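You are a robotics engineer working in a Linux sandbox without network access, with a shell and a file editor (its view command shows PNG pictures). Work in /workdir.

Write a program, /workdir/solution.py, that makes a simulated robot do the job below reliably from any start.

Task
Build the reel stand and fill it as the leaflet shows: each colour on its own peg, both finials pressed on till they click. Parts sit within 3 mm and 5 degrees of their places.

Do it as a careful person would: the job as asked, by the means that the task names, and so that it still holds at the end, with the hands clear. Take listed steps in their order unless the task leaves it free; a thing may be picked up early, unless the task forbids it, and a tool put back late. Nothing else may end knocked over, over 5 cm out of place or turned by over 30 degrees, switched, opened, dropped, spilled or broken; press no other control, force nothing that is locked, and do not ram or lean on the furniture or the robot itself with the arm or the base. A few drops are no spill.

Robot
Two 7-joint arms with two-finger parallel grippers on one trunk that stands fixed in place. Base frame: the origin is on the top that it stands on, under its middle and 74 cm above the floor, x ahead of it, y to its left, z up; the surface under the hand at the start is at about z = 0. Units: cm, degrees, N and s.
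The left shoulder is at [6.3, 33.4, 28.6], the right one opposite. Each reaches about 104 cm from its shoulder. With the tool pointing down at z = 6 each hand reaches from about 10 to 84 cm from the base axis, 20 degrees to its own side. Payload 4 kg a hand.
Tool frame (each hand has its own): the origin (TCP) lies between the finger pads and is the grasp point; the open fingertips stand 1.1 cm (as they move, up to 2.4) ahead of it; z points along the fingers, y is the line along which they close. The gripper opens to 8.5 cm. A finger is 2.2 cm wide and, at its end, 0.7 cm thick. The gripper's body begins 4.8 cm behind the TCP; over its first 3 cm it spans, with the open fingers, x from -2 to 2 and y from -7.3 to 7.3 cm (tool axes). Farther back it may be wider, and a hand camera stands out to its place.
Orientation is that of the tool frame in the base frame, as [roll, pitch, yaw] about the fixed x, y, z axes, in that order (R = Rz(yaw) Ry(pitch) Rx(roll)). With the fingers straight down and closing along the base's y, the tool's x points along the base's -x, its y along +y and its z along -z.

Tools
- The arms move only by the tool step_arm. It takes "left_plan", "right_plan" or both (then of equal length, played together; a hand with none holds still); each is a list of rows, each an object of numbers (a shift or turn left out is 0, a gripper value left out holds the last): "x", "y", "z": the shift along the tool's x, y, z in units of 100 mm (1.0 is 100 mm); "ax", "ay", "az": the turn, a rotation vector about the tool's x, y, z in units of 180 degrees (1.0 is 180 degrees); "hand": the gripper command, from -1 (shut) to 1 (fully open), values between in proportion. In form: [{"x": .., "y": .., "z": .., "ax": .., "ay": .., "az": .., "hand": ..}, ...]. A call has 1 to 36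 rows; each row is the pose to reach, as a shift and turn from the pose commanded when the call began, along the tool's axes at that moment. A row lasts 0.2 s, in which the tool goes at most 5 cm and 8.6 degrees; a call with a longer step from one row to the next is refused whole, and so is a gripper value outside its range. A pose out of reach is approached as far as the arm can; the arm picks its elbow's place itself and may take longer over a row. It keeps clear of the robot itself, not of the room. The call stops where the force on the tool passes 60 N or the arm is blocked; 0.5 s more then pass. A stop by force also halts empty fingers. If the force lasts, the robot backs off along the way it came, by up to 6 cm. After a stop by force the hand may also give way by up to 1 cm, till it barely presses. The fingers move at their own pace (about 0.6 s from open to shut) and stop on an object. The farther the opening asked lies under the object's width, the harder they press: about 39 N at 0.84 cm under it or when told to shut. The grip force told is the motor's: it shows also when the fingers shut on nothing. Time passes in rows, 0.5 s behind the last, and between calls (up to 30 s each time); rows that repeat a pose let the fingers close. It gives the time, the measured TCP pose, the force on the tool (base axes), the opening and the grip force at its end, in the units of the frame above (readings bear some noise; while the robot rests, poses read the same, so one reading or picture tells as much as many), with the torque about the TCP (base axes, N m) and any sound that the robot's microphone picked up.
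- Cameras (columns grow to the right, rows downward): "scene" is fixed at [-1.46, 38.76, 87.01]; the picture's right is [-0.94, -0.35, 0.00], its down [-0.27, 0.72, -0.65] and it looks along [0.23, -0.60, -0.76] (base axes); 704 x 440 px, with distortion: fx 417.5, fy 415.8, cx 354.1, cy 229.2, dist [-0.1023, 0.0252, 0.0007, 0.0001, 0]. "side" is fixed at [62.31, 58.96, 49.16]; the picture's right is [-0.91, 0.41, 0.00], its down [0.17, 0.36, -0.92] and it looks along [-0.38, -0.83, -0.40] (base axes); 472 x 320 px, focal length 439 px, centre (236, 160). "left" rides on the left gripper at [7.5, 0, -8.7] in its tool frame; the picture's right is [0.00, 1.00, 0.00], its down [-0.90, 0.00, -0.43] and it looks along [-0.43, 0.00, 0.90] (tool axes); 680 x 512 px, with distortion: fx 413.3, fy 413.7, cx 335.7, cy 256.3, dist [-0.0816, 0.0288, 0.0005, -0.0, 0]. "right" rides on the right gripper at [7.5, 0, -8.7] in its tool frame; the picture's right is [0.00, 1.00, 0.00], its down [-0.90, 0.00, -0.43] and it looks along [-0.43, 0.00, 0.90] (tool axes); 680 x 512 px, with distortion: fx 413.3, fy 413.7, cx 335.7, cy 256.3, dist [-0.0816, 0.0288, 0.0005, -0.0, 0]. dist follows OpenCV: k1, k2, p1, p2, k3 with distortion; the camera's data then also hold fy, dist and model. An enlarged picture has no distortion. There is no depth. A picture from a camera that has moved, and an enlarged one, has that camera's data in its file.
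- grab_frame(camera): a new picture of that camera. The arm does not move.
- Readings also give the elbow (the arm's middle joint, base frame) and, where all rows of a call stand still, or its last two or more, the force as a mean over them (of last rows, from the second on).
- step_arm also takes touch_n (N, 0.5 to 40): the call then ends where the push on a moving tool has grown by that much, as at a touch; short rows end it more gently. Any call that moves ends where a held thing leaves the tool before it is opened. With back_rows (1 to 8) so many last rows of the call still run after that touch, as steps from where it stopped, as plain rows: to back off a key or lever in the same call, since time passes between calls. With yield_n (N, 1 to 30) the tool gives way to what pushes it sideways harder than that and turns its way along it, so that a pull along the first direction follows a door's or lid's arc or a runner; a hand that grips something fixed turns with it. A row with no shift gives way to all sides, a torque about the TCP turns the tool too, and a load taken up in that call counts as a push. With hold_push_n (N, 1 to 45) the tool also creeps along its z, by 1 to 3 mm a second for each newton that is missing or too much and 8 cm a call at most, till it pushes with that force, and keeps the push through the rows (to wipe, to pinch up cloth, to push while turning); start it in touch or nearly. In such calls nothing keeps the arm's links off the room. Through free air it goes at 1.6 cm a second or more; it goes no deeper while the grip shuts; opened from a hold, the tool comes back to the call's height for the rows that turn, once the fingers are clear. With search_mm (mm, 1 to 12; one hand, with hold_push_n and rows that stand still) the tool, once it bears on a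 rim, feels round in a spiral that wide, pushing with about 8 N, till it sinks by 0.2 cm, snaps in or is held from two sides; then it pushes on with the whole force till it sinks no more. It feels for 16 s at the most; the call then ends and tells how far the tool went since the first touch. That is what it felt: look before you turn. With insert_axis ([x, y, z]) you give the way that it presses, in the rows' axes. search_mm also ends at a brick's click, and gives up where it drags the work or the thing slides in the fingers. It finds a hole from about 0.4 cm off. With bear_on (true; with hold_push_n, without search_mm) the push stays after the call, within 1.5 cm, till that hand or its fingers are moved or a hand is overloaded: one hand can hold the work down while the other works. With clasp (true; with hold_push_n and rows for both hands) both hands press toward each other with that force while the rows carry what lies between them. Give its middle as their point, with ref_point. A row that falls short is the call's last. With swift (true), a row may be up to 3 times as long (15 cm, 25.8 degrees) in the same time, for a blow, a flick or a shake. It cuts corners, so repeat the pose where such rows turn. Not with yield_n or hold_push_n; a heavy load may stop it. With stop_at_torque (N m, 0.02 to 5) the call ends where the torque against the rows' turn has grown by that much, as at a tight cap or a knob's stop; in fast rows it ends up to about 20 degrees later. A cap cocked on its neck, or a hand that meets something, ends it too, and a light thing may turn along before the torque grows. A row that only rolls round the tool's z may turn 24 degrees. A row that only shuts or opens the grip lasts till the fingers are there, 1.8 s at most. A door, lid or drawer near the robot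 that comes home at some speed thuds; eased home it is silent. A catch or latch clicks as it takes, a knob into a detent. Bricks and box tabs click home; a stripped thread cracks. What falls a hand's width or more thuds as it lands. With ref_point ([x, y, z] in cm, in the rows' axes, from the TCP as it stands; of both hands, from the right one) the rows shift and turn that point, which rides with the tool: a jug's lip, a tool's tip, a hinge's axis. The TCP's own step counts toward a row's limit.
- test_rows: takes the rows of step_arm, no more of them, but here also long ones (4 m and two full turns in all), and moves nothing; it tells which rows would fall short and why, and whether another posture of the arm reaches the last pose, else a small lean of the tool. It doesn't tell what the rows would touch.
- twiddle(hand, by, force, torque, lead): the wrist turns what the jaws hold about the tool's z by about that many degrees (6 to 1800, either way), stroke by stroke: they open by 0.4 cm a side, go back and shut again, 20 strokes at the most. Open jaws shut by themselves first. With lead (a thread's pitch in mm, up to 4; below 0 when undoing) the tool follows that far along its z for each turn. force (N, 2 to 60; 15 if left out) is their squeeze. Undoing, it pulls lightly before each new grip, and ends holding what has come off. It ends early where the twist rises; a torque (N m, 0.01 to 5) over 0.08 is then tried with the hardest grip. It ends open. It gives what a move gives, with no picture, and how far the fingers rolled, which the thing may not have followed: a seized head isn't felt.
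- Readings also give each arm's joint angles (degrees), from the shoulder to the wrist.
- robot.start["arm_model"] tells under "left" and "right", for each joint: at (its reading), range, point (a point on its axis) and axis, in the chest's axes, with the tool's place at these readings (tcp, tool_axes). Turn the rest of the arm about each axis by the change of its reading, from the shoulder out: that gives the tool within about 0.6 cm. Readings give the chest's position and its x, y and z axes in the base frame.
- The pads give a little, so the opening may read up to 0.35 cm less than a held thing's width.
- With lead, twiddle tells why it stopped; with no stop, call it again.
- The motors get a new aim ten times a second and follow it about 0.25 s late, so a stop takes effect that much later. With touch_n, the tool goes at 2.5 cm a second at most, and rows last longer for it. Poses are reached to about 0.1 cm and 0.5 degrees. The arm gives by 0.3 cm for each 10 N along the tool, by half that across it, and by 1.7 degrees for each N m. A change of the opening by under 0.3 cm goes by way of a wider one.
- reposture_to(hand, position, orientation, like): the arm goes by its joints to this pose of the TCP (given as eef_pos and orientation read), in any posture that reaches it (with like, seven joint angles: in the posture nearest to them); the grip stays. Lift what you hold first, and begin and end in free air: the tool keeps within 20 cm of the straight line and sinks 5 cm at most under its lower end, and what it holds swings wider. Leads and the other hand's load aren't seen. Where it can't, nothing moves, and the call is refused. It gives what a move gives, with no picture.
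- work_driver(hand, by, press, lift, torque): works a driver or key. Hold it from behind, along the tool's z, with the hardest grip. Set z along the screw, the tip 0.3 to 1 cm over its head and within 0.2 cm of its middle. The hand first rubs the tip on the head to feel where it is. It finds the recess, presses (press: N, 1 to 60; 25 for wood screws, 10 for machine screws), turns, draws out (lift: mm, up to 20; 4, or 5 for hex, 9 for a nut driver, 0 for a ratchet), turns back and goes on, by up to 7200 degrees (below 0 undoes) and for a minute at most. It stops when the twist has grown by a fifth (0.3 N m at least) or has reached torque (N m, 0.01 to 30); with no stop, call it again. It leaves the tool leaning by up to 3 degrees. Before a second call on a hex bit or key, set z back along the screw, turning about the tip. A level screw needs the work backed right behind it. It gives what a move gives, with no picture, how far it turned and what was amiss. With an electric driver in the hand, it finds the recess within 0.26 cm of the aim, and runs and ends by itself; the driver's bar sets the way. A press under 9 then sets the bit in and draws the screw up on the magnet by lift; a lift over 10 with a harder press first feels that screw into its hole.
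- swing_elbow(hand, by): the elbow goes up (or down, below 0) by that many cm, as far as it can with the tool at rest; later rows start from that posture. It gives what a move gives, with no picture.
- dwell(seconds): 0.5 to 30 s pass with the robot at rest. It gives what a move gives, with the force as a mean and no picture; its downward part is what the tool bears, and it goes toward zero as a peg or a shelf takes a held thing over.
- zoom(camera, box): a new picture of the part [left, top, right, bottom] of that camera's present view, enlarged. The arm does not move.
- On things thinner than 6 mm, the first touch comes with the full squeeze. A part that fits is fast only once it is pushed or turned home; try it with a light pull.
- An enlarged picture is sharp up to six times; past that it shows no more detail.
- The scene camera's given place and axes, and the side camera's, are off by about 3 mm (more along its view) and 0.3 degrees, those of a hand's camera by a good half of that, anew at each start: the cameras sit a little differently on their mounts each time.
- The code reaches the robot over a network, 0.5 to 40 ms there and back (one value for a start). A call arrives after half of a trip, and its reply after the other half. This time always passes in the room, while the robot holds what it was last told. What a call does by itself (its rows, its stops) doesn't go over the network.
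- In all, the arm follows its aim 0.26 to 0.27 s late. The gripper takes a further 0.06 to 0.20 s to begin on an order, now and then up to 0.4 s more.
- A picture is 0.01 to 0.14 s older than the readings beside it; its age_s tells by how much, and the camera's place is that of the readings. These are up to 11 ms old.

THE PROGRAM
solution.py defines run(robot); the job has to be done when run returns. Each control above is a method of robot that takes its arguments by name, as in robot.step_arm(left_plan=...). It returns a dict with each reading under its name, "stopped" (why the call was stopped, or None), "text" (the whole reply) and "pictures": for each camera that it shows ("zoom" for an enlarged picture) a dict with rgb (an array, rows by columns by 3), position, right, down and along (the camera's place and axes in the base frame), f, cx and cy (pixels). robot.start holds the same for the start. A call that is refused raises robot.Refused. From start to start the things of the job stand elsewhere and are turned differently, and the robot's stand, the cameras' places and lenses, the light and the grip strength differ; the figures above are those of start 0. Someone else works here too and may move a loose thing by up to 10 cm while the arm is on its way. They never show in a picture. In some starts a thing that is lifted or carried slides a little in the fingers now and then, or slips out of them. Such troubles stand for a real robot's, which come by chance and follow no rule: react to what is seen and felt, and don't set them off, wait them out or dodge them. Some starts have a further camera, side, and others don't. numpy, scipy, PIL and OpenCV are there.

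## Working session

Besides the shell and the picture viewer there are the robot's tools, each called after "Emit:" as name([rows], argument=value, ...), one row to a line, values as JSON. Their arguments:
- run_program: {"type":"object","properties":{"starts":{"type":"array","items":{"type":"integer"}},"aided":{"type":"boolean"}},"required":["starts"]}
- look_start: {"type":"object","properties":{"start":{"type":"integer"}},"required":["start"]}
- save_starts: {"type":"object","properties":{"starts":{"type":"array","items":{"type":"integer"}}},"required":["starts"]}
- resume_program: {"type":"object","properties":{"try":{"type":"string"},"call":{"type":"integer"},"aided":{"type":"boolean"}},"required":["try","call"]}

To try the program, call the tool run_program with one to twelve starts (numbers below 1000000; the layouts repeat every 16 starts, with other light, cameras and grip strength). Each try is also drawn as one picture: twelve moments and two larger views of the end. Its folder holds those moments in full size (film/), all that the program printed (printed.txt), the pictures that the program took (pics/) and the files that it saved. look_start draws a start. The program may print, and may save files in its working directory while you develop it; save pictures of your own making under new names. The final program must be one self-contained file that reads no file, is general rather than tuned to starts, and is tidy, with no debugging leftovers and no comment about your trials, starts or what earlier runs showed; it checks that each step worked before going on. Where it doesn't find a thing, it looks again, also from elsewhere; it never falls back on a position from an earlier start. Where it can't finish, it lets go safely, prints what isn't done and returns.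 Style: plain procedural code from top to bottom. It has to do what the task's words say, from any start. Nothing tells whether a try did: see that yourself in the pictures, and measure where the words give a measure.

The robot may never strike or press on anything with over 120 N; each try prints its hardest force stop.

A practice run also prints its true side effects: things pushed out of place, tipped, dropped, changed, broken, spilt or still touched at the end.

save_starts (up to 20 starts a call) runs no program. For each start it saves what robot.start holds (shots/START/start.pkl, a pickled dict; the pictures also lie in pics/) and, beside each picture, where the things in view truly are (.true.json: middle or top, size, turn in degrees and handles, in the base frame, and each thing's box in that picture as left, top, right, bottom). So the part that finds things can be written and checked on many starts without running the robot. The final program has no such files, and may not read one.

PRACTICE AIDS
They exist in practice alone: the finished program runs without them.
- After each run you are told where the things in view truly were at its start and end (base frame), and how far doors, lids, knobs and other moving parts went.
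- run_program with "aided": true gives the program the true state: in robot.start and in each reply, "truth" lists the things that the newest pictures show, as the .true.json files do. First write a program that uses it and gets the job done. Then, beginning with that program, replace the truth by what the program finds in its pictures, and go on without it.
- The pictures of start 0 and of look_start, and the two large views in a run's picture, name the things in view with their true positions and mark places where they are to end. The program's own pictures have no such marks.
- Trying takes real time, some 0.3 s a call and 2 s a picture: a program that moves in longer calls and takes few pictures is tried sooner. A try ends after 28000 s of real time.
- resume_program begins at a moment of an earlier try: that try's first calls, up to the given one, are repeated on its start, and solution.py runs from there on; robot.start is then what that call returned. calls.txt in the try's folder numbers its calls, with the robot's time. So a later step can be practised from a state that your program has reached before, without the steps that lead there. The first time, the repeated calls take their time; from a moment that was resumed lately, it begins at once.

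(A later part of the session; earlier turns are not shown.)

```bash
cd /workdir && ls -la . src dev && wc -l src/*
```

```text
.:
total 124
drwxr-xr-x  9 agent agent  4096 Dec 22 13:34 .
drwxr-xr-x 22 root  root   4096 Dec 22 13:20 ..
drwxr-xr-x  2 agent agent  4096 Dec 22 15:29 dev
drwxr-xr-x  2 agent agent  4096 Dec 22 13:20 pics
drwxr-xr-x 36 agent agent  4096 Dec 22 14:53 runs
drwxr-xr-x 18 agent agent  4096 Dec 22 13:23 shots
-rw-r--r--  1 agent agent 82597 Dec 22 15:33 solution.py
drwxr-xr-x  2 agent agent  4096 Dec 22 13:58 src
drwxr-xr-x  3 agent agent  4096 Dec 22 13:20 start0
drwxr-xr-x  2 agent agent  4096 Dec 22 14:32 view

dev:
total 420
drwxr-xr-x 2 agent agent  4096 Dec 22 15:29 .
drwxr-xr-x 9 agent agent  4096 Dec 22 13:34 ..
-rwxr-xr-x 1 agent agent   175 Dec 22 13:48 both.sh
-rw-r--r-- 1 agent agent   605 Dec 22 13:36 build.py
-rw-r--r-- 1 agent agent   346 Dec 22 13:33 cal3.pkl
-rw-r--r-- 1 agent agent   713 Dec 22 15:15 collect.py
-rw-r--r-- 1 agent agent 80158 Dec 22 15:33 core.py
-rw-r--r-- 1 agent agent  1114 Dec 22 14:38 ed.py
-rw-r--r-- 1 agent agent  6332 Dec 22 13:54 found0.pkl
-rw-r--r-- 1 agent agent  6332 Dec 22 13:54 found1.pkl
-rw-r--r-- 1 agent agent  6500 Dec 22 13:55 found10.pkl
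-rw-r--r-- 1 agent agent  6332 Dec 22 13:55 found11.pkl
-rw-r--r-- 1 agent agent  6332 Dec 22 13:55 found12.pkl
-rw-r--r-- 1 agent agent  6332 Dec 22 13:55 found13.pkl
-rw-r--r-- 1 agent agent  6332 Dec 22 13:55 found14.pkl
-rw-r--r-- 1 agent agent  6500 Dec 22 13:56 found15.pkl
-rw-r--r-- 1 agent agent  6332 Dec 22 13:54 found2.pkl
-rw-r--r-- 1 agent agent  6332 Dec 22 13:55 found3.pkl
-rw-r--r-- 1 agent agent  6332 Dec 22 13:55 found4.pkl
-rw-r--r-- 1 agent agent  6332 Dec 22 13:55 found5.pkl
-rw-r--r-- 1 agent agent  6332 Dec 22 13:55 found6.pkl
-rw-r--r-- 1 agent agent  6332 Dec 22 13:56 found7.pkl
-rw-r--r-- 1 agent agent  6332 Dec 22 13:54 found8.pkl
-rw-r--r-- 1 agent agent  6332 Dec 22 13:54 found9.pkl
-rw-r--r-- 1 agent agent  1132 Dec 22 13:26 kin_test.py
-rw-r--r-- 1 agent agent  1880 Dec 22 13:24 lib0.py
-rw-r--r-- 1 agent agent  4392 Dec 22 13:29 lib1.py
-rw-r--r-- 1 agent agent  1028 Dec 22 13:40 logs.py
-rw-r--r-- 1 agent agent  1774 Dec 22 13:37 mock.py
-rw-r--r-- 1 agent agent   720 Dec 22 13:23 mont.py
-rw-r--r-- 1 agent agent   907 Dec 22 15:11 ov.py
-rw-r--r-- 1 agent agent   439 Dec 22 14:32 pv.py
-rw-r--r-- 1 agent agent  3637 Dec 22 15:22 shapefit.py
-rw-r--r-- 1 agent agent  1463 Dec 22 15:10 st.py
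-rw-r--r-- 1 agent agent  3397 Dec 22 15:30 sv.py
-rw-r--r-- 1 agent agent   676 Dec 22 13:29 t1.py
-rw-r--r-- 1 agent agent  1662 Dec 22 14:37 t10.py
-rw-r--r-- 1 agent agent   376 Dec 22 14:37 t11.py
-rw-r--r-- 1 agent agent   892 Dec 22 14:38 t12.py
-rw-r--r-- 1 agent agent  1940 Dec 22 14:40 t13.py
-rw-r--r-- 1 agent agent   959 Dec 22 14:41 t14.py
-rw-r--r-- 1 agent agent  1279 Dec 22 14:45 t15.py
-rw-r--r-- 1 agent agent   480 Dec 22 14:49 t16.py
-rw-r--r-- 1 agent agent  2044 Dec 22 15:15 t17.py
-rw-r--r-- 1 agent agent   415 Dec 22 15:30 t18.py
-rw-r--r-- 1 agent agent  3552 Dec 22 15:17 t19.py
-rw-r--r-- 1 agent agent   539 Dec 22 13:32 t2.py
-rw-r--r-- 1 agent agent  2206 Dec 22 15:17 t20.py
-rw-r--r-- 1 agent agent   913 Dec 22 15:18 t21.py
-rw-r--r-- 1 agent agent  1820 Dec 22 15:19 t22.py
-rw-r--r-- 1 agent agent  1887 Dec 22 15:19 t23.py
-rw-r--r-- 1 agent agent  1399 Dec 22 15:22 t24.py
-rw-r--r-- 1 agent agent   728 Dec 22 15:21 t25.py
-rw-r--r-- 1 agent agent  1498 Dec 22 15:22 t26.py
-rw-r--r-- 1 agent agent   468 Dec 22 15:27 t27.py
-rw-r--r-- 1 agent agent  1352 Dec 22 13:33 t3.py
-rw-r--r-- 1 agent agent  2411 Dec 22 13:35 t4.py
-rw-r--r-- 1 agent agent  1667 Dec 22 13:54 t5.py
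-rw-r--r-- 1 agent agent   757 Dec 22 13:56 t6.py
-rw-r--r-- 1 agent agent   954 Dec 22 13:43 t7.py
-rw-r--r-- 1 agent agent  1834 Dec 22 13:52 t8.py
-rw-r--r-- 1 agent agent  1714 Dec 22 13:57 t9.py
-rw-r--r-- 1 agent agent  1285 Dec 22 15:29 tr.py
-rw-r--r-- 1 agent agent   459 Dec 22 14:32 tt.py
-rw-r--r-- 1 agent agent  4175 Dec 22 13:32 vis0.py
-rw-r--r-- 1 agent agent  2551 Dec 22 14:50 wrap.py
-rw-r--r-- 1 agent agent   470 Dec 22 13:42 x_fin.py
-rw-r--r-- 1 agent agent   701 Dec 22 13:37 x_survey.py

src:
total 100
drwxr-xr-x 2 agent agent  4096 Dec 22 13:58 .
drwxr-xr-x 9 agent agent  4096 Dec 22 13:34 ..
-rw-r--r-- 1 agent agent  1868 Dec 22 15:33 10_geometry.py
-rw-r--r-- 1 agent agent  7526 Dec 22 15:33 15_parts.py
-rw-r--r-- 1 agent agent 15775 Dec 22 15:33 20_arms.py
-rw-r--r-- 1 agent agent 11169 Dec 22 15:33 30_pictures.py
-rw-r--r-- 1 agent agent 18310 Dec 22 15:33 40_finding.py
-rw-r--r-- 1 agent agent  5958 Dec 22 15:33 50_survey.py
-rw-r--r-- 1 agent agent  5486 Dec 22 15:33 60_planning.py
-rw-r--r-- 1 agent agent  7875 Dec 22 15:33 70_handling.py
-rw-r--r-- 1 agent agent  6067 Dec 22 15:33 80_begin.py
   70 src/10_geometry.py
  131 src/15_parts.py
  320 src/20_arms.py
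  216 src/30_pictures.py
  317 src/40_finding.py
  125 src/50_survey.py
   94 src/60_planning.py
  168 src/70_handling.py
  129 src/80_begin.py
 1570 total
```

```bash
cd /workdir && cat src/00* src/10* src/15*
```

```text
"""Builds the reel stand and fills it as its leaflet shows.

Lengths are in cm and angles in degrees; a pose is a 4 x 4 matrix. The parts are found in the hand
cameras' pictures by fitting their edges, every grasp and way is checked against a model of the arms
and of the room, and every step is checked by sight before the next one begins.
"""
import cv2
import numpy as np
from scipy.optimize import linear_sum_assignment
from scipy.spatial.transform import Rotation

# ------------------------------------------------------------------------------------------ poses


def shift(x=0.0, y=0.0, z=0.0):
    pose = np.eye(4)
    pose[:3, 3] = x, y, z
    return pose


def turn(x=0.0, y=0.0, z=0.0):
    """The pose turned by this rotation vector."""
    pose = np.eye(4)
    pose[:3, :3] = cv2.Rodrigues(np.radians([x, y, z]))[0]
    return pose


def swung(pose, yaw):
    """The pose turned about the upright through its origin."""
    return shift(*pose[:3, 3]) @ turn(z=yaw) @ shift(*-pose[:3, 3]) @ pose


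def inverse(pose):
    return np.linalg.inv(pose)


def carry(pose, points):
    return np.asarray(points, float) @ pose[:3, :3].T + pose[:3, 3]


def unit(vectors):
    return vectors / (np.linalg.norm(vectors, axis=-1, keepdims=True) + 1e-12)


def wrap(angle):
    return (angle + 180) % 360 - 180


def bearing(x, y):
    return np.degrees(np.arctan2(y, x))


def turn_of(pose):
    return Rotation.from_matrix(pose[:3, :3]).as_rotvec(degrees=True)


def angle_between(a, b):
    return np.degrees(np.arccos(np.clip(np.sum(unit(np.asarray(a)) * unit(np.asarray(b)), -1), -1, 1)))


def gap_between(a, b):
    return np.linalg.norm(a[:3, 3] - b[:3, 3])


def blend(a, b, share):
    """The pose that lies this share of the straight way from a to b."""
    step = inverse(a) @ b
    return a @ shift(*share * step[:3, 3]) @ turn(*share * turn_of(step))


# ------------------------------------------------------------------------------------------ parts
# A solid is (middle, half sizes, 1 for an upright cylinder or 0 for a box). An edge sample is (point,
# direction, radius, shade): with a radius it stands for the outline of a round thing about that point,
# and its shade tells which side is the lighter one, if that is known.
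# The stand's x runs to the right and its y to the back, as seen from its front.

# The reels in the leaflet's order, by rows from the top left, each with its label's tint: the logarithms
# of red over green, of blue over green, and of its brightness over that of the reel's white rim.
TINTS = {"red": (0.96, -0.04, -0.66), "orange": (0.62, -0.68, -0.46), "yellow": (0.18, -1.02, -0.3),
         "green": (-0.49, -0.43, -0.68), "teal": (-0.73, -0.03, -0.53), "blue": (-0.16, 0.54, -0.64),
         "purple": (0.39, 0.55, -0.54), "pink": (0.45, 0.12, -0.15), "white": (0.05, -0.06, 0.0),
         "grey": (0.05, -0.06, -0.3), "brown": (0.36, -0.29, -0.78), "black": (0.05, -0.06, -1.0)}
SLOT_X, SLOT_FLOOR, BASE_TOP = 10.5, 1.0, 1.8
STEPS = ((4.0, 7.6), (-1.0, 5.1), (-6.0, 2.6))
POST_Y, POST_TOP, PIN_TOP, PIN_LENGTH = 7.5, 13.55, 16.8, 1.6
PEGS_X = (-6.9, -2.3, 2.3, 6.9)
RAIL_TOP, PEG_TOP, BAR_TOP, REEL_TOP, REEL_RADIUS = 1.2, 4.4, 2.2, 4.4, 1.45


def box(x0, x1, y0, y1, z0, z1):
    return [(x0 + x1) / 2, (y0 + y1) / 2, (z0 + z1) / 2, (x1 - x0) / 2, (y1 - y0) / 2, (z1 - z0) / 2, 0]


def cylinder(x, y, radius, z0, z1):
    return [x, y, (z0 + z1) / 2, radius, radius, (z1 - z0) / 2, 1]


def line(a, b, spacing=0.4, radius=0.0, shade=0):
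    a, b = np.array(a, float), np.array(b, float)
    count = max(2, int(round(np.linalg.norm(b - a) / spacing)))
    return np.array([[*a + (i + 0.5) / count * (b - a), *unit(b - a), radius, shade] for i in range(count)])


def oblong(x0, x1, y0, y1, z, shade=0):
    corners = [(x0, y0, z), (x1, y0, z), (x1, y1, z), (x0, y1, z)]
    return np.vstack([line(corners[i - 1], corners[i], 0.5 if size > 6 else 0.25, shade=shade)
                      for i, size in enumerate((y1 - y0, x1 - x0) * 2)])


def ring(x, y, z, radius, count, shade=0, bulge=0.0):
    return np.array([[x + radius * np.cos(a), y + radius * np.sin(a), z, -np.sin(a), np.cos(a), 0, bulge, shade]
                     for a in np.arange(count) * 2 * np.pi / count])


def rod(x, y, radius, z0, z1):
    return np.vstack([line((x, y, z0), (x, y, z1), 0.25, side * radius) for side in (-1, 1)])


def peg(x, y, radius, z0, z1):
    return np.vstack([rod(x, y, radius, z0, z1 - 0.2), ring(x, y, z0, radius, 8), ring(x, y, z1, radius - 0.1, 8)])


def ball(z, radius, count):
    slopes, angles = np.linspace(-0.95, 0.95, count), 2.39996 * np.arange(count)
    return np.array([[0, 0, z, np.sqrt(1 - s * s) * np.cos(a), np.sqrt(1 - s * s) * np.sin(a), s, radius, 0]
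                     for s, a in zip(slopes, angles)])


def both_faces(edges, top):
    """These edges of a part, and their like on its underside."""
    return np.vstack([edges, edges * [1, 1, -1, 1, 1, 1, 1, -1] + [0, 0, top, 0, 0, 0, 0, 0]])


def slat(half, top):
    face = [oblong(-11.99, 11.99, -half, half, top)] + [ring(x, 0, top, 0.365, 12, -1) for x in (-SLOT_X, SLOT_X)]
    return np.vstack([both_faces(np.vstack(face), top)]
                     + [line((x, y, 0), (x, y, top)) for x in (-11.99, 11.99) for y in (-half, half)])


SOLIDS = {
    "base": np.array([box(-12.5, 12.5, -9.7, 9.7, 0, BASE_TOP)]),
    "leaflet": np.array([box(x + 0.6, 16, -20.9, 20.9, 0, 1.73 * x + 1) for x in np.arange(0, 15.5, 1.25)]),
    "cheek": np.array([box(-0.885, 0.885, y - 2.5, 8.5, 0, z) for y, z in STEPS]
                      + [box(-0.885, 0.885, 6.5, 8.5, 0, POST_TOP), cylinder(0, POST_Y, 0.3, POST_TOP, PIN_TOP - 0.15)]
                      + [cylinder(0, y, 0.3, z, z + PIN_LENGTH - 0.15) for y, z in STEPS]),
    "rail": np.array([box(-12, 12, -1.8, 1.8, 0, RAIL_TOP)]
                     + [cylinder(x, 0, 0.275, RAIL_TOP, PEG_TOP - 0.15) for x in PEGS_X]),
    "bar": np.array([box(-12, 12, -0.9, 0.9, 0, BAR_TOP)]),
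    "reel": np.array([cylinder(0, 0, 1.37, 0, REEL_TOP)] + [cylinder(0, 0, 1.43, z, z + 0.22) for z in (0, REEL_TOP - 0.22)]),
    "finial": np.array([cylinder(0, 0, 0.89, 0, 2.4), cylinder(0, 0, 1.06, 1.55, 2.05), cylinder(0, 0, 0.5, 2.3, 2.77)]),
}
PROFILE = ([(8.5, 0), (-8.5, 0)] + [(y + end, z) for y, z in STEPS[::-1] for end in (-2.5, 2.5)]
           + [(6.5, POST_TOP), (8.5, POST_TOP)])
EDGES = {
    "base": np.vstack([oblong(-12.47, 12.47, -9.67, 9.67, BASE_TOP, 1)]
                      + [oblong(x - 0.98, x + 0.98, -8.57, 8.57, BASE_TOP, -1) for x in (-SLOT_X, SLOT_X)]),
    "leaflet": np.vstack([line((0, -21, 0.2), (0, 21, 0.2), 0.6, shade=-1)]
                         + [line((0, y, 0.2), (9, y, 15.8), 0.8) for y in (-21, 21)]),
    "cheek": np.vstack([line((x, *PROFILE[i - 1]), (x, *PROFILE[i])) for i in range(10) for x in (-0.875, 0.875)]
                       + [line((-0.8, *PROFILE[i]), (0.8, *PROFILE[i]), 0.25) for i in (0, 1, 2, 4, 6, 8, 9)]
                       + [peg(0, y, 0.3, z, z + PIN_LENGTH) for y, z in STEPS] + [peg(0, POST_Y, 0.3, POST_TOP, PIN_TOP)]),
    "rail": np.vstack([slat(1.79, RAIL_TOP)] + [peg(x, 0, 0.275, RAIL_TOP, PEG_TOP) for x in PEGS_X]),
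    "bar": slat(0.89, BAR_TOP),
    "reel": np.vstack([ring(0, 0, z, 1.29, 40, 1, 0.17) for z in (0.1, REEL_TOP - 0.1)] + [rod(0, 0, 1.375, 0.5, 3.9)]
                      + [both_faces(ring(0, 0, z, radius, count, shade), REEL_TOP) for z, radius, count, shade in
                         ((REEL_TOP, 1.33, 20, -1), (REEL_TOP, 0.515, 12, 1), (REEL_TOP, 0.37, 16, -1), (0.33, 1.38, 28, -1))]),
    "finial": np.vstack([ball(1.8, 1.09, 60), ring(0, 0, 0, 0.89, 32), rod(0, 0, 0.9, 0.1, 1.1)]),
}
# The edges of the fully open fingers, in the tool's frame.
FINGER_EDGES = np.vstack([line((x0, side * y0, z0), (x1, side * y1, z1), 0.1) for side in (-1, 1)
                          for x0, x1, y0, y1, z0, z1 in
                          ((1.06, 1.06, 4.42, 4.88, 0.838, 0.838), (1.06, 1.06, 4.5, 4.88, -2.577, -2.577),
                           (1.06, 1.06, 4.95, 4.95, -2.4, 0.7), (-1.06, -1.06, 4.241, 4.241, -2.3, 0.6),
                           (-0.7, 0.7, 4.286, 4.286, 1.19, 1.19))])

COUNTS = {"base": 1, "leaflet": 1, "cheek": 2, "rail": 3, "bar": 1, "reel": 12, "finial": 2}
ROUND = ("reel", "finial")


def fill(solids):
    """Balls (middle, radius) that fill these solids."""
    balls = []
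    for solid in solids:
        radius = solid[3:6].min()
        spans = [np.linspace(radius - half, half - radius, int(np.ceil((half - radius) / max(0.7, radius / 2))) + 1)
                 for half in solid[3:6]]
        offsets = np.stack(np.meshgrid(*spans), -1).reshape(-1, 3)
        balls += [[*solid[:3] + offset, radius] for offset in offsets
                  if not solid[6] or np.hypot(*offset[:2]) + radius < solid[3] + 0.01]
    return np.array(balls)


BALLS = {kind: fill(solids) for kind, solids in SOLIDS.items()}
BALLS["finial"] = np.array([[0, 0, 0.89, 0.89], [0, 0, 1.8, 1.09]])


def resting(kind, attitude, level=0.0):
    """The pose of a part that is turned like this, with its middle over the origin and its lowest point at this level."""
    middles, corners = carry(attitude, BALLS[kind][:, :3]), carry(attitude, EDGES[kind][:, :3])
    x, y, _ = (middles.min(0) + middles.max(0)) / 2
    return shift(-x, -y, level - min(corners[:, 2].min(), (middles[:, 2] - BALLS[kind][:, 3]).min())) @ attitudecat: 'src/00*': No such file or directory
```

```bash
cd /workdir && cat src/20*
```

```text
# ------------------------------------------------------------------------------------------ arm model

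SIDES = {"left": 1, "right": -1}
OTHER = {"left": "right", "right": "left"}
UPPER_ARM, FOREARM, HAND_LENGTH, FULL_OPENING = 42.08, 31.44, 30.95, 8.5
JOINT_LOW = np.array([-165, -35, -170, 14, -120, 14, -167])
JOINT_HIGH = np.array([165, 110, 170, 141, 120, 113, 167])
DOWNWARD = turn(x=180)
MOUNT = shift(7.5, 0, -8.7) @ turn(y=-25.5) @ turn(z=90)
TRUNK = np.array([cylinder(0, 0, 6.0, 0, 11), box(-11, 5, -4, 4, 6, 13), cylinder(-1, 0, 3.5, 0, 100)]
                 + [cylinder(6, y, 5.0, 0, 22) for y in (-33, 33)]
                 + [cylinder(6, y, 7.5, 21, 34) for y in (-33, 33)])

# What is known of the arms, of the parts, and of the room around them.
ARMS, THINGS, WORLD = {}, [], {}


def shoulder(hand):
    return np.array([6.0, 33.0 * SIDES[hand], 28.6])


def tool_pose(point, heading, pitch=0.0):
    """The tool with its camera toward heading; with a pitch of 25 the camera looks straight down."""
    return shift(*point) @ turn(z=heading) @ turn(y=-pitch) @ DOWNWARD


def postures(hand, poses):
    """Joint angles, elbows and wrists for these tool poses, with the elbow up."""
    wrist = poses[:, :3, 3] - HAND_LENGTH * poses[:, :3, 2]
    reach = wrist - shoulder(hand)
    length = np.linalg.norm(reach, axis=1)
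    bend = np.arccos(np.clip((length ** 2 - UPPER_ARM ** 2 - FOREARM ** 2) / (2 * UPPER_ARM * FOREARM), -1, 1))
    swing = np.arctan2(reach[:, 1], reach[:, 0])
    lean = np.arccos(reach[:, 2] / length) - np.arctan2(FOREARM * np.sin(bend), UPPER_ARM + FOREARM * np.cos(bend))
    outward, up = np.c_[np.cos(swing), np.sin(swing), 0 * swing], np.array([0, 0, 1.0])
    elbow = shoulder(hand) + UPPER_ARM * (np.sin(lean)[:, None] * outward + np.cos(lean)[:, None] * up)
    along = np.sin(lean + bend)[:, None] * outward + np.cos(lean + bend)[:, None] * up
    across = np.cross(up, outward)
    rest = np.stack([np.cross(across, along), across, along], 1) @ poses[:, :3, :3]
    side = SIDES[hand]
    joints = np.c_[-side * swing, lean, 0 * swing, bend, side * np.arctan2(rest[:, 1, 2], rest[:, 0, 2]),
                   np.arccos(np.clip(rest[:, 2, 2], -1, 1)), side * np.arctan2(-rest[:, 2, 1], rest[:, 2, 0])]
    return np.degrees(joints), elbow, wrist


def joint_room(hand, poses):
    """For each pose, how many degrees the tightest joint has left."""
    joints = postures(hand, poses)[0]
    return np.minimum(joints - JOINT_LOW, JOINT_HIGH - joints).min(1)


def fingertip(opening):
    """How far the fingertips stand ahead of the tool's origin."""
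    return np.sqrt(5.715 ** 2 - (opening / 2 - 0.5) ** 2) - 3.16


def finger_balls(opening):
    """The fingers and the palm as balls (middle, radius) in the tool's frame."""
    half, tip = opening / 2, fingertip(opening)
    finger = [[x, half + 0.35, tip - z, 0.35] for x in (-0.8, 0, 0.8) for z in np.linspace(0.3, 3.4, 6)]
    finger += [[x, half + 0.95, tip - z, 0.4] for x in (-0.4, 0.4) for z in np.linspace(1.0, 3.6, 5)]
    for x in (-1, 0, 1):
        finger += [[0.7 * x, half + y, tip - z, 0.7] for y, z in ((0.7, 4.4), (1.7, 4.9))]
        for s in np.linspace(0, 1, 5):
            finger.append([(0.7 + 0.6 * s) * x, (half + 2.6) * (1 - s) + 6.2 * s, tip - 5.2 - 4.5 * s, 0.75])
            finger.append([(0.9 + 0.4 * s) * x, (half + 0.4) * (1 - s) + 1.4 * s, tip - 5.6 - 4.0 * s, 0.7])
    finger = np.array(finger)
    palm = [[0, y, z, 1.7] for y, z in ((-0.8, -6.5), (0.8, -6.5), (-2.6, -8.5), (2.6, -8.5))]
    return np.vstack([finger, finger * [1, -1, 1, 1], palm])


HAND_BALLS = np.array([[0, 0, -z, 4.7] for z in (12.5, 16, 20, 24)]
                      + [[-4.2, y, -z, 1.7] for y in (-0.8, 0.8) for z in (9.2, 11.4)]
                      + [[8.1, 0, -10, 2.7], [5.3, 0, -11.4, 1.5], [0, 0, -28, 6], [0, 0, -31, 7]]
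                      + [[5.6, y, -15.5, 3.6] for y in (-2.2, 2.2)])


def carried_balls(pose, balls):
    return np.c_[carry(pose, balls[:, :3]), balls[:, 3]]


def link_middles(hand, elbows, wrists):
    shares = np.linspace(0, 1, 7)[1:, None, None]
    return np.concatenate([shoulder(hand) + shares[2:] * (elbows - shoulder(hand)),
                           elbows + shares * (wrists - elbows)]).swapaxes(0, 1)


def arm_balls(hand):
    """The whole arm as it stands now."""
    arm, pose = ARMS[hand], hand_pose(hand)
    links = link_middles(hand, arm["elbow"][None], carry(pose, [[0, 0, -HAND_LENGTH]]))[0]
    gripper = np.vstack([HAND_BALLS, [[0, y, z, 3.5] for y in (-4, 4) for z in (-1, -6)]])
    return np.vstack([np.c_[links, np.full(len(links), 6.5)], carried_balls(pose, gripper)])


def distance_to(pose, solids, points):
    """The distance of each point from the nearest of these solids."""
    local = (points - pose[:3, 3]) @ pose[:3, :3]
    nearest = np.full(points.shape[:-1], np.inf)
    for solid in solids:
        x, y, z = (np.abs(local[..., i] - solid[i]) for i in range(3))
        outside = [np.hypot(x, y) - solid[3], z - solid[5]] if solid[6] else [x - solid[3], y - solid[4], z - solid[5]]
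        distance = np.sqrt(sum(np.maximum(o, 0) ** 2 for o in outside)) + np.minimum(np.maximum.reduce(outside), 0)
        nearest = np.minimum(nearest, distance)
    return nearest


def bodies(but=()):
    """Pose and solids of every part that stands or lies somewhere."""
    return [(thing["pose"], SOLIDS[thing["kind"]]) for thing in THINGS
            if thing["state"] in ("loose", "placed") and not any(thing is one for one in but)]


def held_bodies():
    return [(hand_pose(hand) @ arm["holds"]["in_hand"], SOLIDS[arm["holds"]["kind"]])
            for hand, arm in ARMS.items() if arm["holds"] is not None]


def obstacles(but=()):
    """All that hands and loads keep clear of, apart from the arms."""
    return bodies(but) + WORLD["walls"] + WORLD["bounds"] + WORLD["unknown"] + [(np.eye(4), solid[None]) for solid in TRUNK]


def clearance(hand, poses, opening, load=None, but=()):
    """For each pose, how near arm, hand and load come to anything (6 at most)."""
    balls = np.vstack([finger_balls(opening), HAND_BALLS] + ([] if load is None else [load]))
    _, elbows, wrists = postures(hand, poses)
    links = link_middles(hand, elbows, wrists)
    points = np.concatenate([balls[:, :3] @ poses[:, :3, :3].swapaxes(1, 2) + poses[:, None, :3, 3], links], 1)
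    radii = np.broadcast_to(np.r_[balls[:, 3], np.full(links.shape[1], 6.5)], points.shape[:2])
    gaps = np.where((radii > 0.45) | (points[..., 2] < radii), np.minimum(points[..., 2] - radii, 6.0), 6.0)
    other_arm = [(np.eye(4), np.array([cylinder(x, y, r, z - 0.8 * r, z + 0.8 * r)]))
                 for x, y, z, r in arm_balls(OTHER[hand]) if OTHER[hand] not in but]
    for pose, solids in obstacles(but) + other_arm:
        middles, spans = carry(pose, solids[:, :3]), solids[:, 3:6] @ np.abs(pose[:3, :3]).T
        low, high, slack = (middles - spans).min(0), (middles + spans).max(0), radii + gaps.min(1, keepdims=True)
        near = np.logical_and.reduce([(points[..., i] + slack > low[i]) & (points[..., i] - slack < high[i])
                                      for i in range(3)])
        gaps[near] = np.minimum(gaps[near], distance_to(pose, solids, points[near]) - radii[near])
    return gaps.min(1)


# ------------------------------------------------------------------------------------------ moving


class Slipped(Exception):
    """The held part has left the fingers of the hand that is named."""


def note(reply):
    """Takes the readings of a reply into what is known of the arms and of what they hold."""
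    for hand, arm in ARMS.items():
        arm["reading"] = shift(*reply[hand + "_eef_pos"])
        arm["reading"][:3, :3] = Rotation.from_euler("xyz", reply[hand + "_orientation"], degrees=True).as_matrix()
        arm.update(joints=np.array(reply[hand + "_joint angles"]), elbow=np.array(reply[hand + "_elbow"]),
                   opening=reply[hand + "_grip_width"])
    for hand, arm in ARMS.items():
        thing = arm["holds"]
        if thing is not None and "snap" in str(reply.get("heard")):
            thing["clicked"] = True
        if thing is not None and arm["opening"] < 0.8:
            thing.update(state="lost", pose=hand_pose(hand) @ thing["in_hand"], failed=[])
            arm.update(holds=None, aim=arm["reading"])
            raise Slipped(hand)
    return reply


def hand_pose(hand):
    """The tool's pose in the frame in which its camera sees the parts."""
    return shift(*-ARMS[hand]["bias"]) @ ARMS[hand]["reading"]


def follow(robot, hand, poses, opening=None, **options):
    """Moves through these poses, one to a row, and gives the last reply."""
    arm = ARMS[hand]
    for first in range(0, len(poses), 36):
        rows = []
        for pose in poses[first:first + 36]:
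            aim = shift(*arm["bias"]) @ pose
            step = inverse(arm["aim"]) @ aim
            rows.append(dict(zip(("x", "y", "z", "ax", "ay", "az"), np.r_[step[:3, 3] / 10, turn_of(step) / 180].tolist())))
            if opening is not None:
                rows[-1]["hand"] = float(np.clip(2 * opening / FULL_OPENING - 1, -1, 1))
        reply = note(robot.step_arm(**{hand + "_plan": rows}, **options))
        short = gap_between(aim, arm["reading"]) > 1.5 or np.linalg.norm(turn_of(inverse(aim) @ arm["reading"])) > 4
        if reply["stopped"] or short:
            arm["aim"] = arm["reading"]
            break
        arm["aim"] = aim
    return reply


def aimed_pose(hand):
    return shift(*-ARMS[hand]["bias"]) @ ARMS[hand]["aim"]


def paced(poses, pace):
    """Rows along a chain of poses that start and end gently and go pace cm a row at most."""
    costs = [max(gap_between(a, b) / pace, np.linalg.norm(turn_of(inverse(a) @ b)) / min(8.0, 4 * pace))
             for a, b in zip(poses, poses[1:])]
    marks = np.r_[0, np.cumsum(np.array(costs) + 1e-6)]
    count = 1
    while True:
        speeds = np.minimum(1, np.minimum(np.arange(count) + 0.7, np.arange(count)[::-1] + 0.5) / 3)
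        if speeds.sum() >= marks[-1]:
            break
        count += 1
    places = np.interp(np.cumsum(speeds) / speeds.sum() * marks[-1], marks, np.arange(len(marks)))
    before = np.minimum(places.astype(int), len(poses) - 2)
    return [blend(poses[i], poses[i + 1], place - i) for i, place in zip(before, places)]


def glide(robot, hand, goal, pace=2.0, **options):
    """Moves straight to the goal."""
    return follow(robot, hand, paced([aimed_pose(hand), goal], pace), **options)


def set_opening(robot, hand, opening):
    return follow(robot, hand, [aimed_pose(hand)] * 3, opening)


def settle(robot, hand, goal, swing=60):
    """Goes to a near pose by the joints, which ends more exactly than rows do and keeps the elbow up.

    The joints swing by so many degrees at most toward that posture. False if the arm is stopped.
    """
    arm = ARMS[hand]
    aim = shift(*arm["bias"]) @ goal
    ahead = postures(hand, aim[None])[0][0] - arm["joints"]
    like = arm["joints"] + ahead * min(1, swing / np.abs(ahead).max())
    try:
        reply = note(robot.reposture_to(
            hand=hand, position=aim[:3, 3].tolist(), like=like.tolist(),
            orientation=Rotation.from_matrix(aim[:3, :3]).as_euler("xyz", degrees=True).tolist()))
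        arm["aim"] = arm["reading"] if reply["stopped"] else aim
    except robot.Refused:
        reply = glide(robot, hand, goal, 1.0)
    return not reply["stopped"]


def to_polar(hand, pose, last_joint):
    """A pose as bearing and distance from the arm's foot, height, two tilts, and spin as the wrist counts it."""
    x, y, _ = pose[:3, 3] - shoulder(hand)
    local = turn(z=-bearing(x, y)) @ pose
    tilt = unit(np.cross([0, 0, -1.0], local[:3, 2])) * angle_between([0, 0, -1.0], local[:3, 2])
    spin = bearing(*(turn(*-tilt) @ local)[:2, 0])
    near = -SIDES[hand] * last_joint
    return np.array([bearing(x, y), np.hypot(x, y), pose[2, 3], tilt[0], tilt[1], near + wrap(spin - near)])


def from_polar(hand, polar):
    return (shift(*shoulder(hand)[:2]) @ turn(z=polar[0]) @ shift(polar[1], 0, polar[2])
            @ turn(polar[3], polar[4]) @ turn(z=polar[5]) @ DOWNWARD)


def load_balls(hand):
    thing = ARMS[hand]["holds"]
    return None if thing is None else carried_balls(thing["in_hand"], BALLS[thing["kind"]])


def way_by(hand, a, b, height, bulge, least_room):
    """Legs (up, over, down) between two polar poses, at this height as far as the arm reaches it."""
    count = int(max(gap_between(from_polar(hand, a), from_polar(hand, b)) / 2, np.abs(b - a)[[0, 3, 4, 5]].max() / 6))
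    polars = np.linspace(a, b, count + 2)
    polars[:, 1] += bulge * np.sin(np.linspace(0, np.pi, count + 2))
    over = np.array([from_polar(hand, polar) for polar in polars])
    over[:, 2, 3] = np.maximum(polars[:, 2], height)
    floors = np.r_[a[2], np.full(count, min(a[2], b[2])), b[2]]
    for _ in range(30):
        tight = (joint_room(hand, over) < least_room) & (over[:, 2, 3] > floors)
        if not tight.any():
            break
        over[tight, 2, 3] = np.maximum(over[tight, 2, 3] - 1.5, floors[tight])
    up, down = ([shift(z=z - pose[2, 3]) @ pose for z in np.linspace(pose[2, 3], end, int((pose[2, 3] - end) / 2) + 2)]
                for pose, end in ((over[0], a[2]), (over[-1], b[2])))
    return [np.array(up[::-1]), over, np.array(down)]


def plan_way(hand, goal, opening):
    """The legs of a short way to the goal that keeps well clear of things, or None."""
    start, load = aimed_pose(hand), load_balls(hand)
    a = to_polar(hand, start, ARMS[hand]["joints"][6])
    b = to_polar(hand, goal, postures(hand, goal[None])[0][0, 6])
    least_gaps = np.minimum(clearance(hand, np.array([start, goal]), opening, load), 0.4) - 0.3
    least_room = min(joint_room(hand, start[None])[0] - 1, -2)
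    detours = sorted((rise + abs(bulge), rise, bulge) for rise in range(0, 44, 4) for bulge in (0, 8, -8, 16, -16))
    best, best_cost = None, np.inf
    for cost, rise, bulge in detours:
        if cost >= best_cost or least_gaps[1] < -0.3:
            break
        legs = way_by(hand, a, b, min(a[2], b[2]) + rise, bulge, least_room)
        poses = np.concatenate(legs)
        if joint_room(hand, poses).min() < least_room:
            continue
        gaps = clearance(hand, poses, opening, load)
        aside = np.linalg.norm(poses[:, None, :2, 3] - [start[:2, 3], goal[:2, 3]], axis=2)
        over = gaps[len(legs[0]):-len(legs[2])]
        cost += 4 * (np.maximum((4.0 if load is None else 3.0) - over, 0) ** 2).sum()
        if cost < best_cost and (gaps > np.minimum((least_gaps + 0.15 * aside).min(1), 0.5)).all():
            best, best_cost = legs, cost
    return best


def travel(robot, hand, goals, opening=None):
    """Goes to the first of the goals to which there is a free way. False if the arm doesn't arrive at one."""
    for goal in goals:
        legs = plan_way(hand, goal, max(ARMS[hand]["opening"], opening or 0))
        if legs is not None:
            up, over, down = legs
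            swings = np.abs(np.diff(postures(hand, over)[0], axis=0)).max(1)
            stages = np.cumsum(np.maximum(swings / 32, np.linalg.norm(np.diff(over[:, :3, 3], axis=0), axis=1) / 10))
            stops = over[1:][np.diff(stages // 1, append=-1) != 0]
            return (not follow(robot, hand, paced(up, 3.0), opening)["stopped"]
                    and all(settle(robot, hand, stop) for stop in stops)
                    and (gap_between(over[-1], goal) < 0.05 or
                         not follow(robot, hand, paced(down, 3.0))["stopped"] and settle(robot, hand, goal))
                    and gap_between(hand_pose(hand), goal) < 0.5)
        dbg("no way", hand, aimed_pose(hand)[:3, 3], goal[:3, 3])
    return False
```

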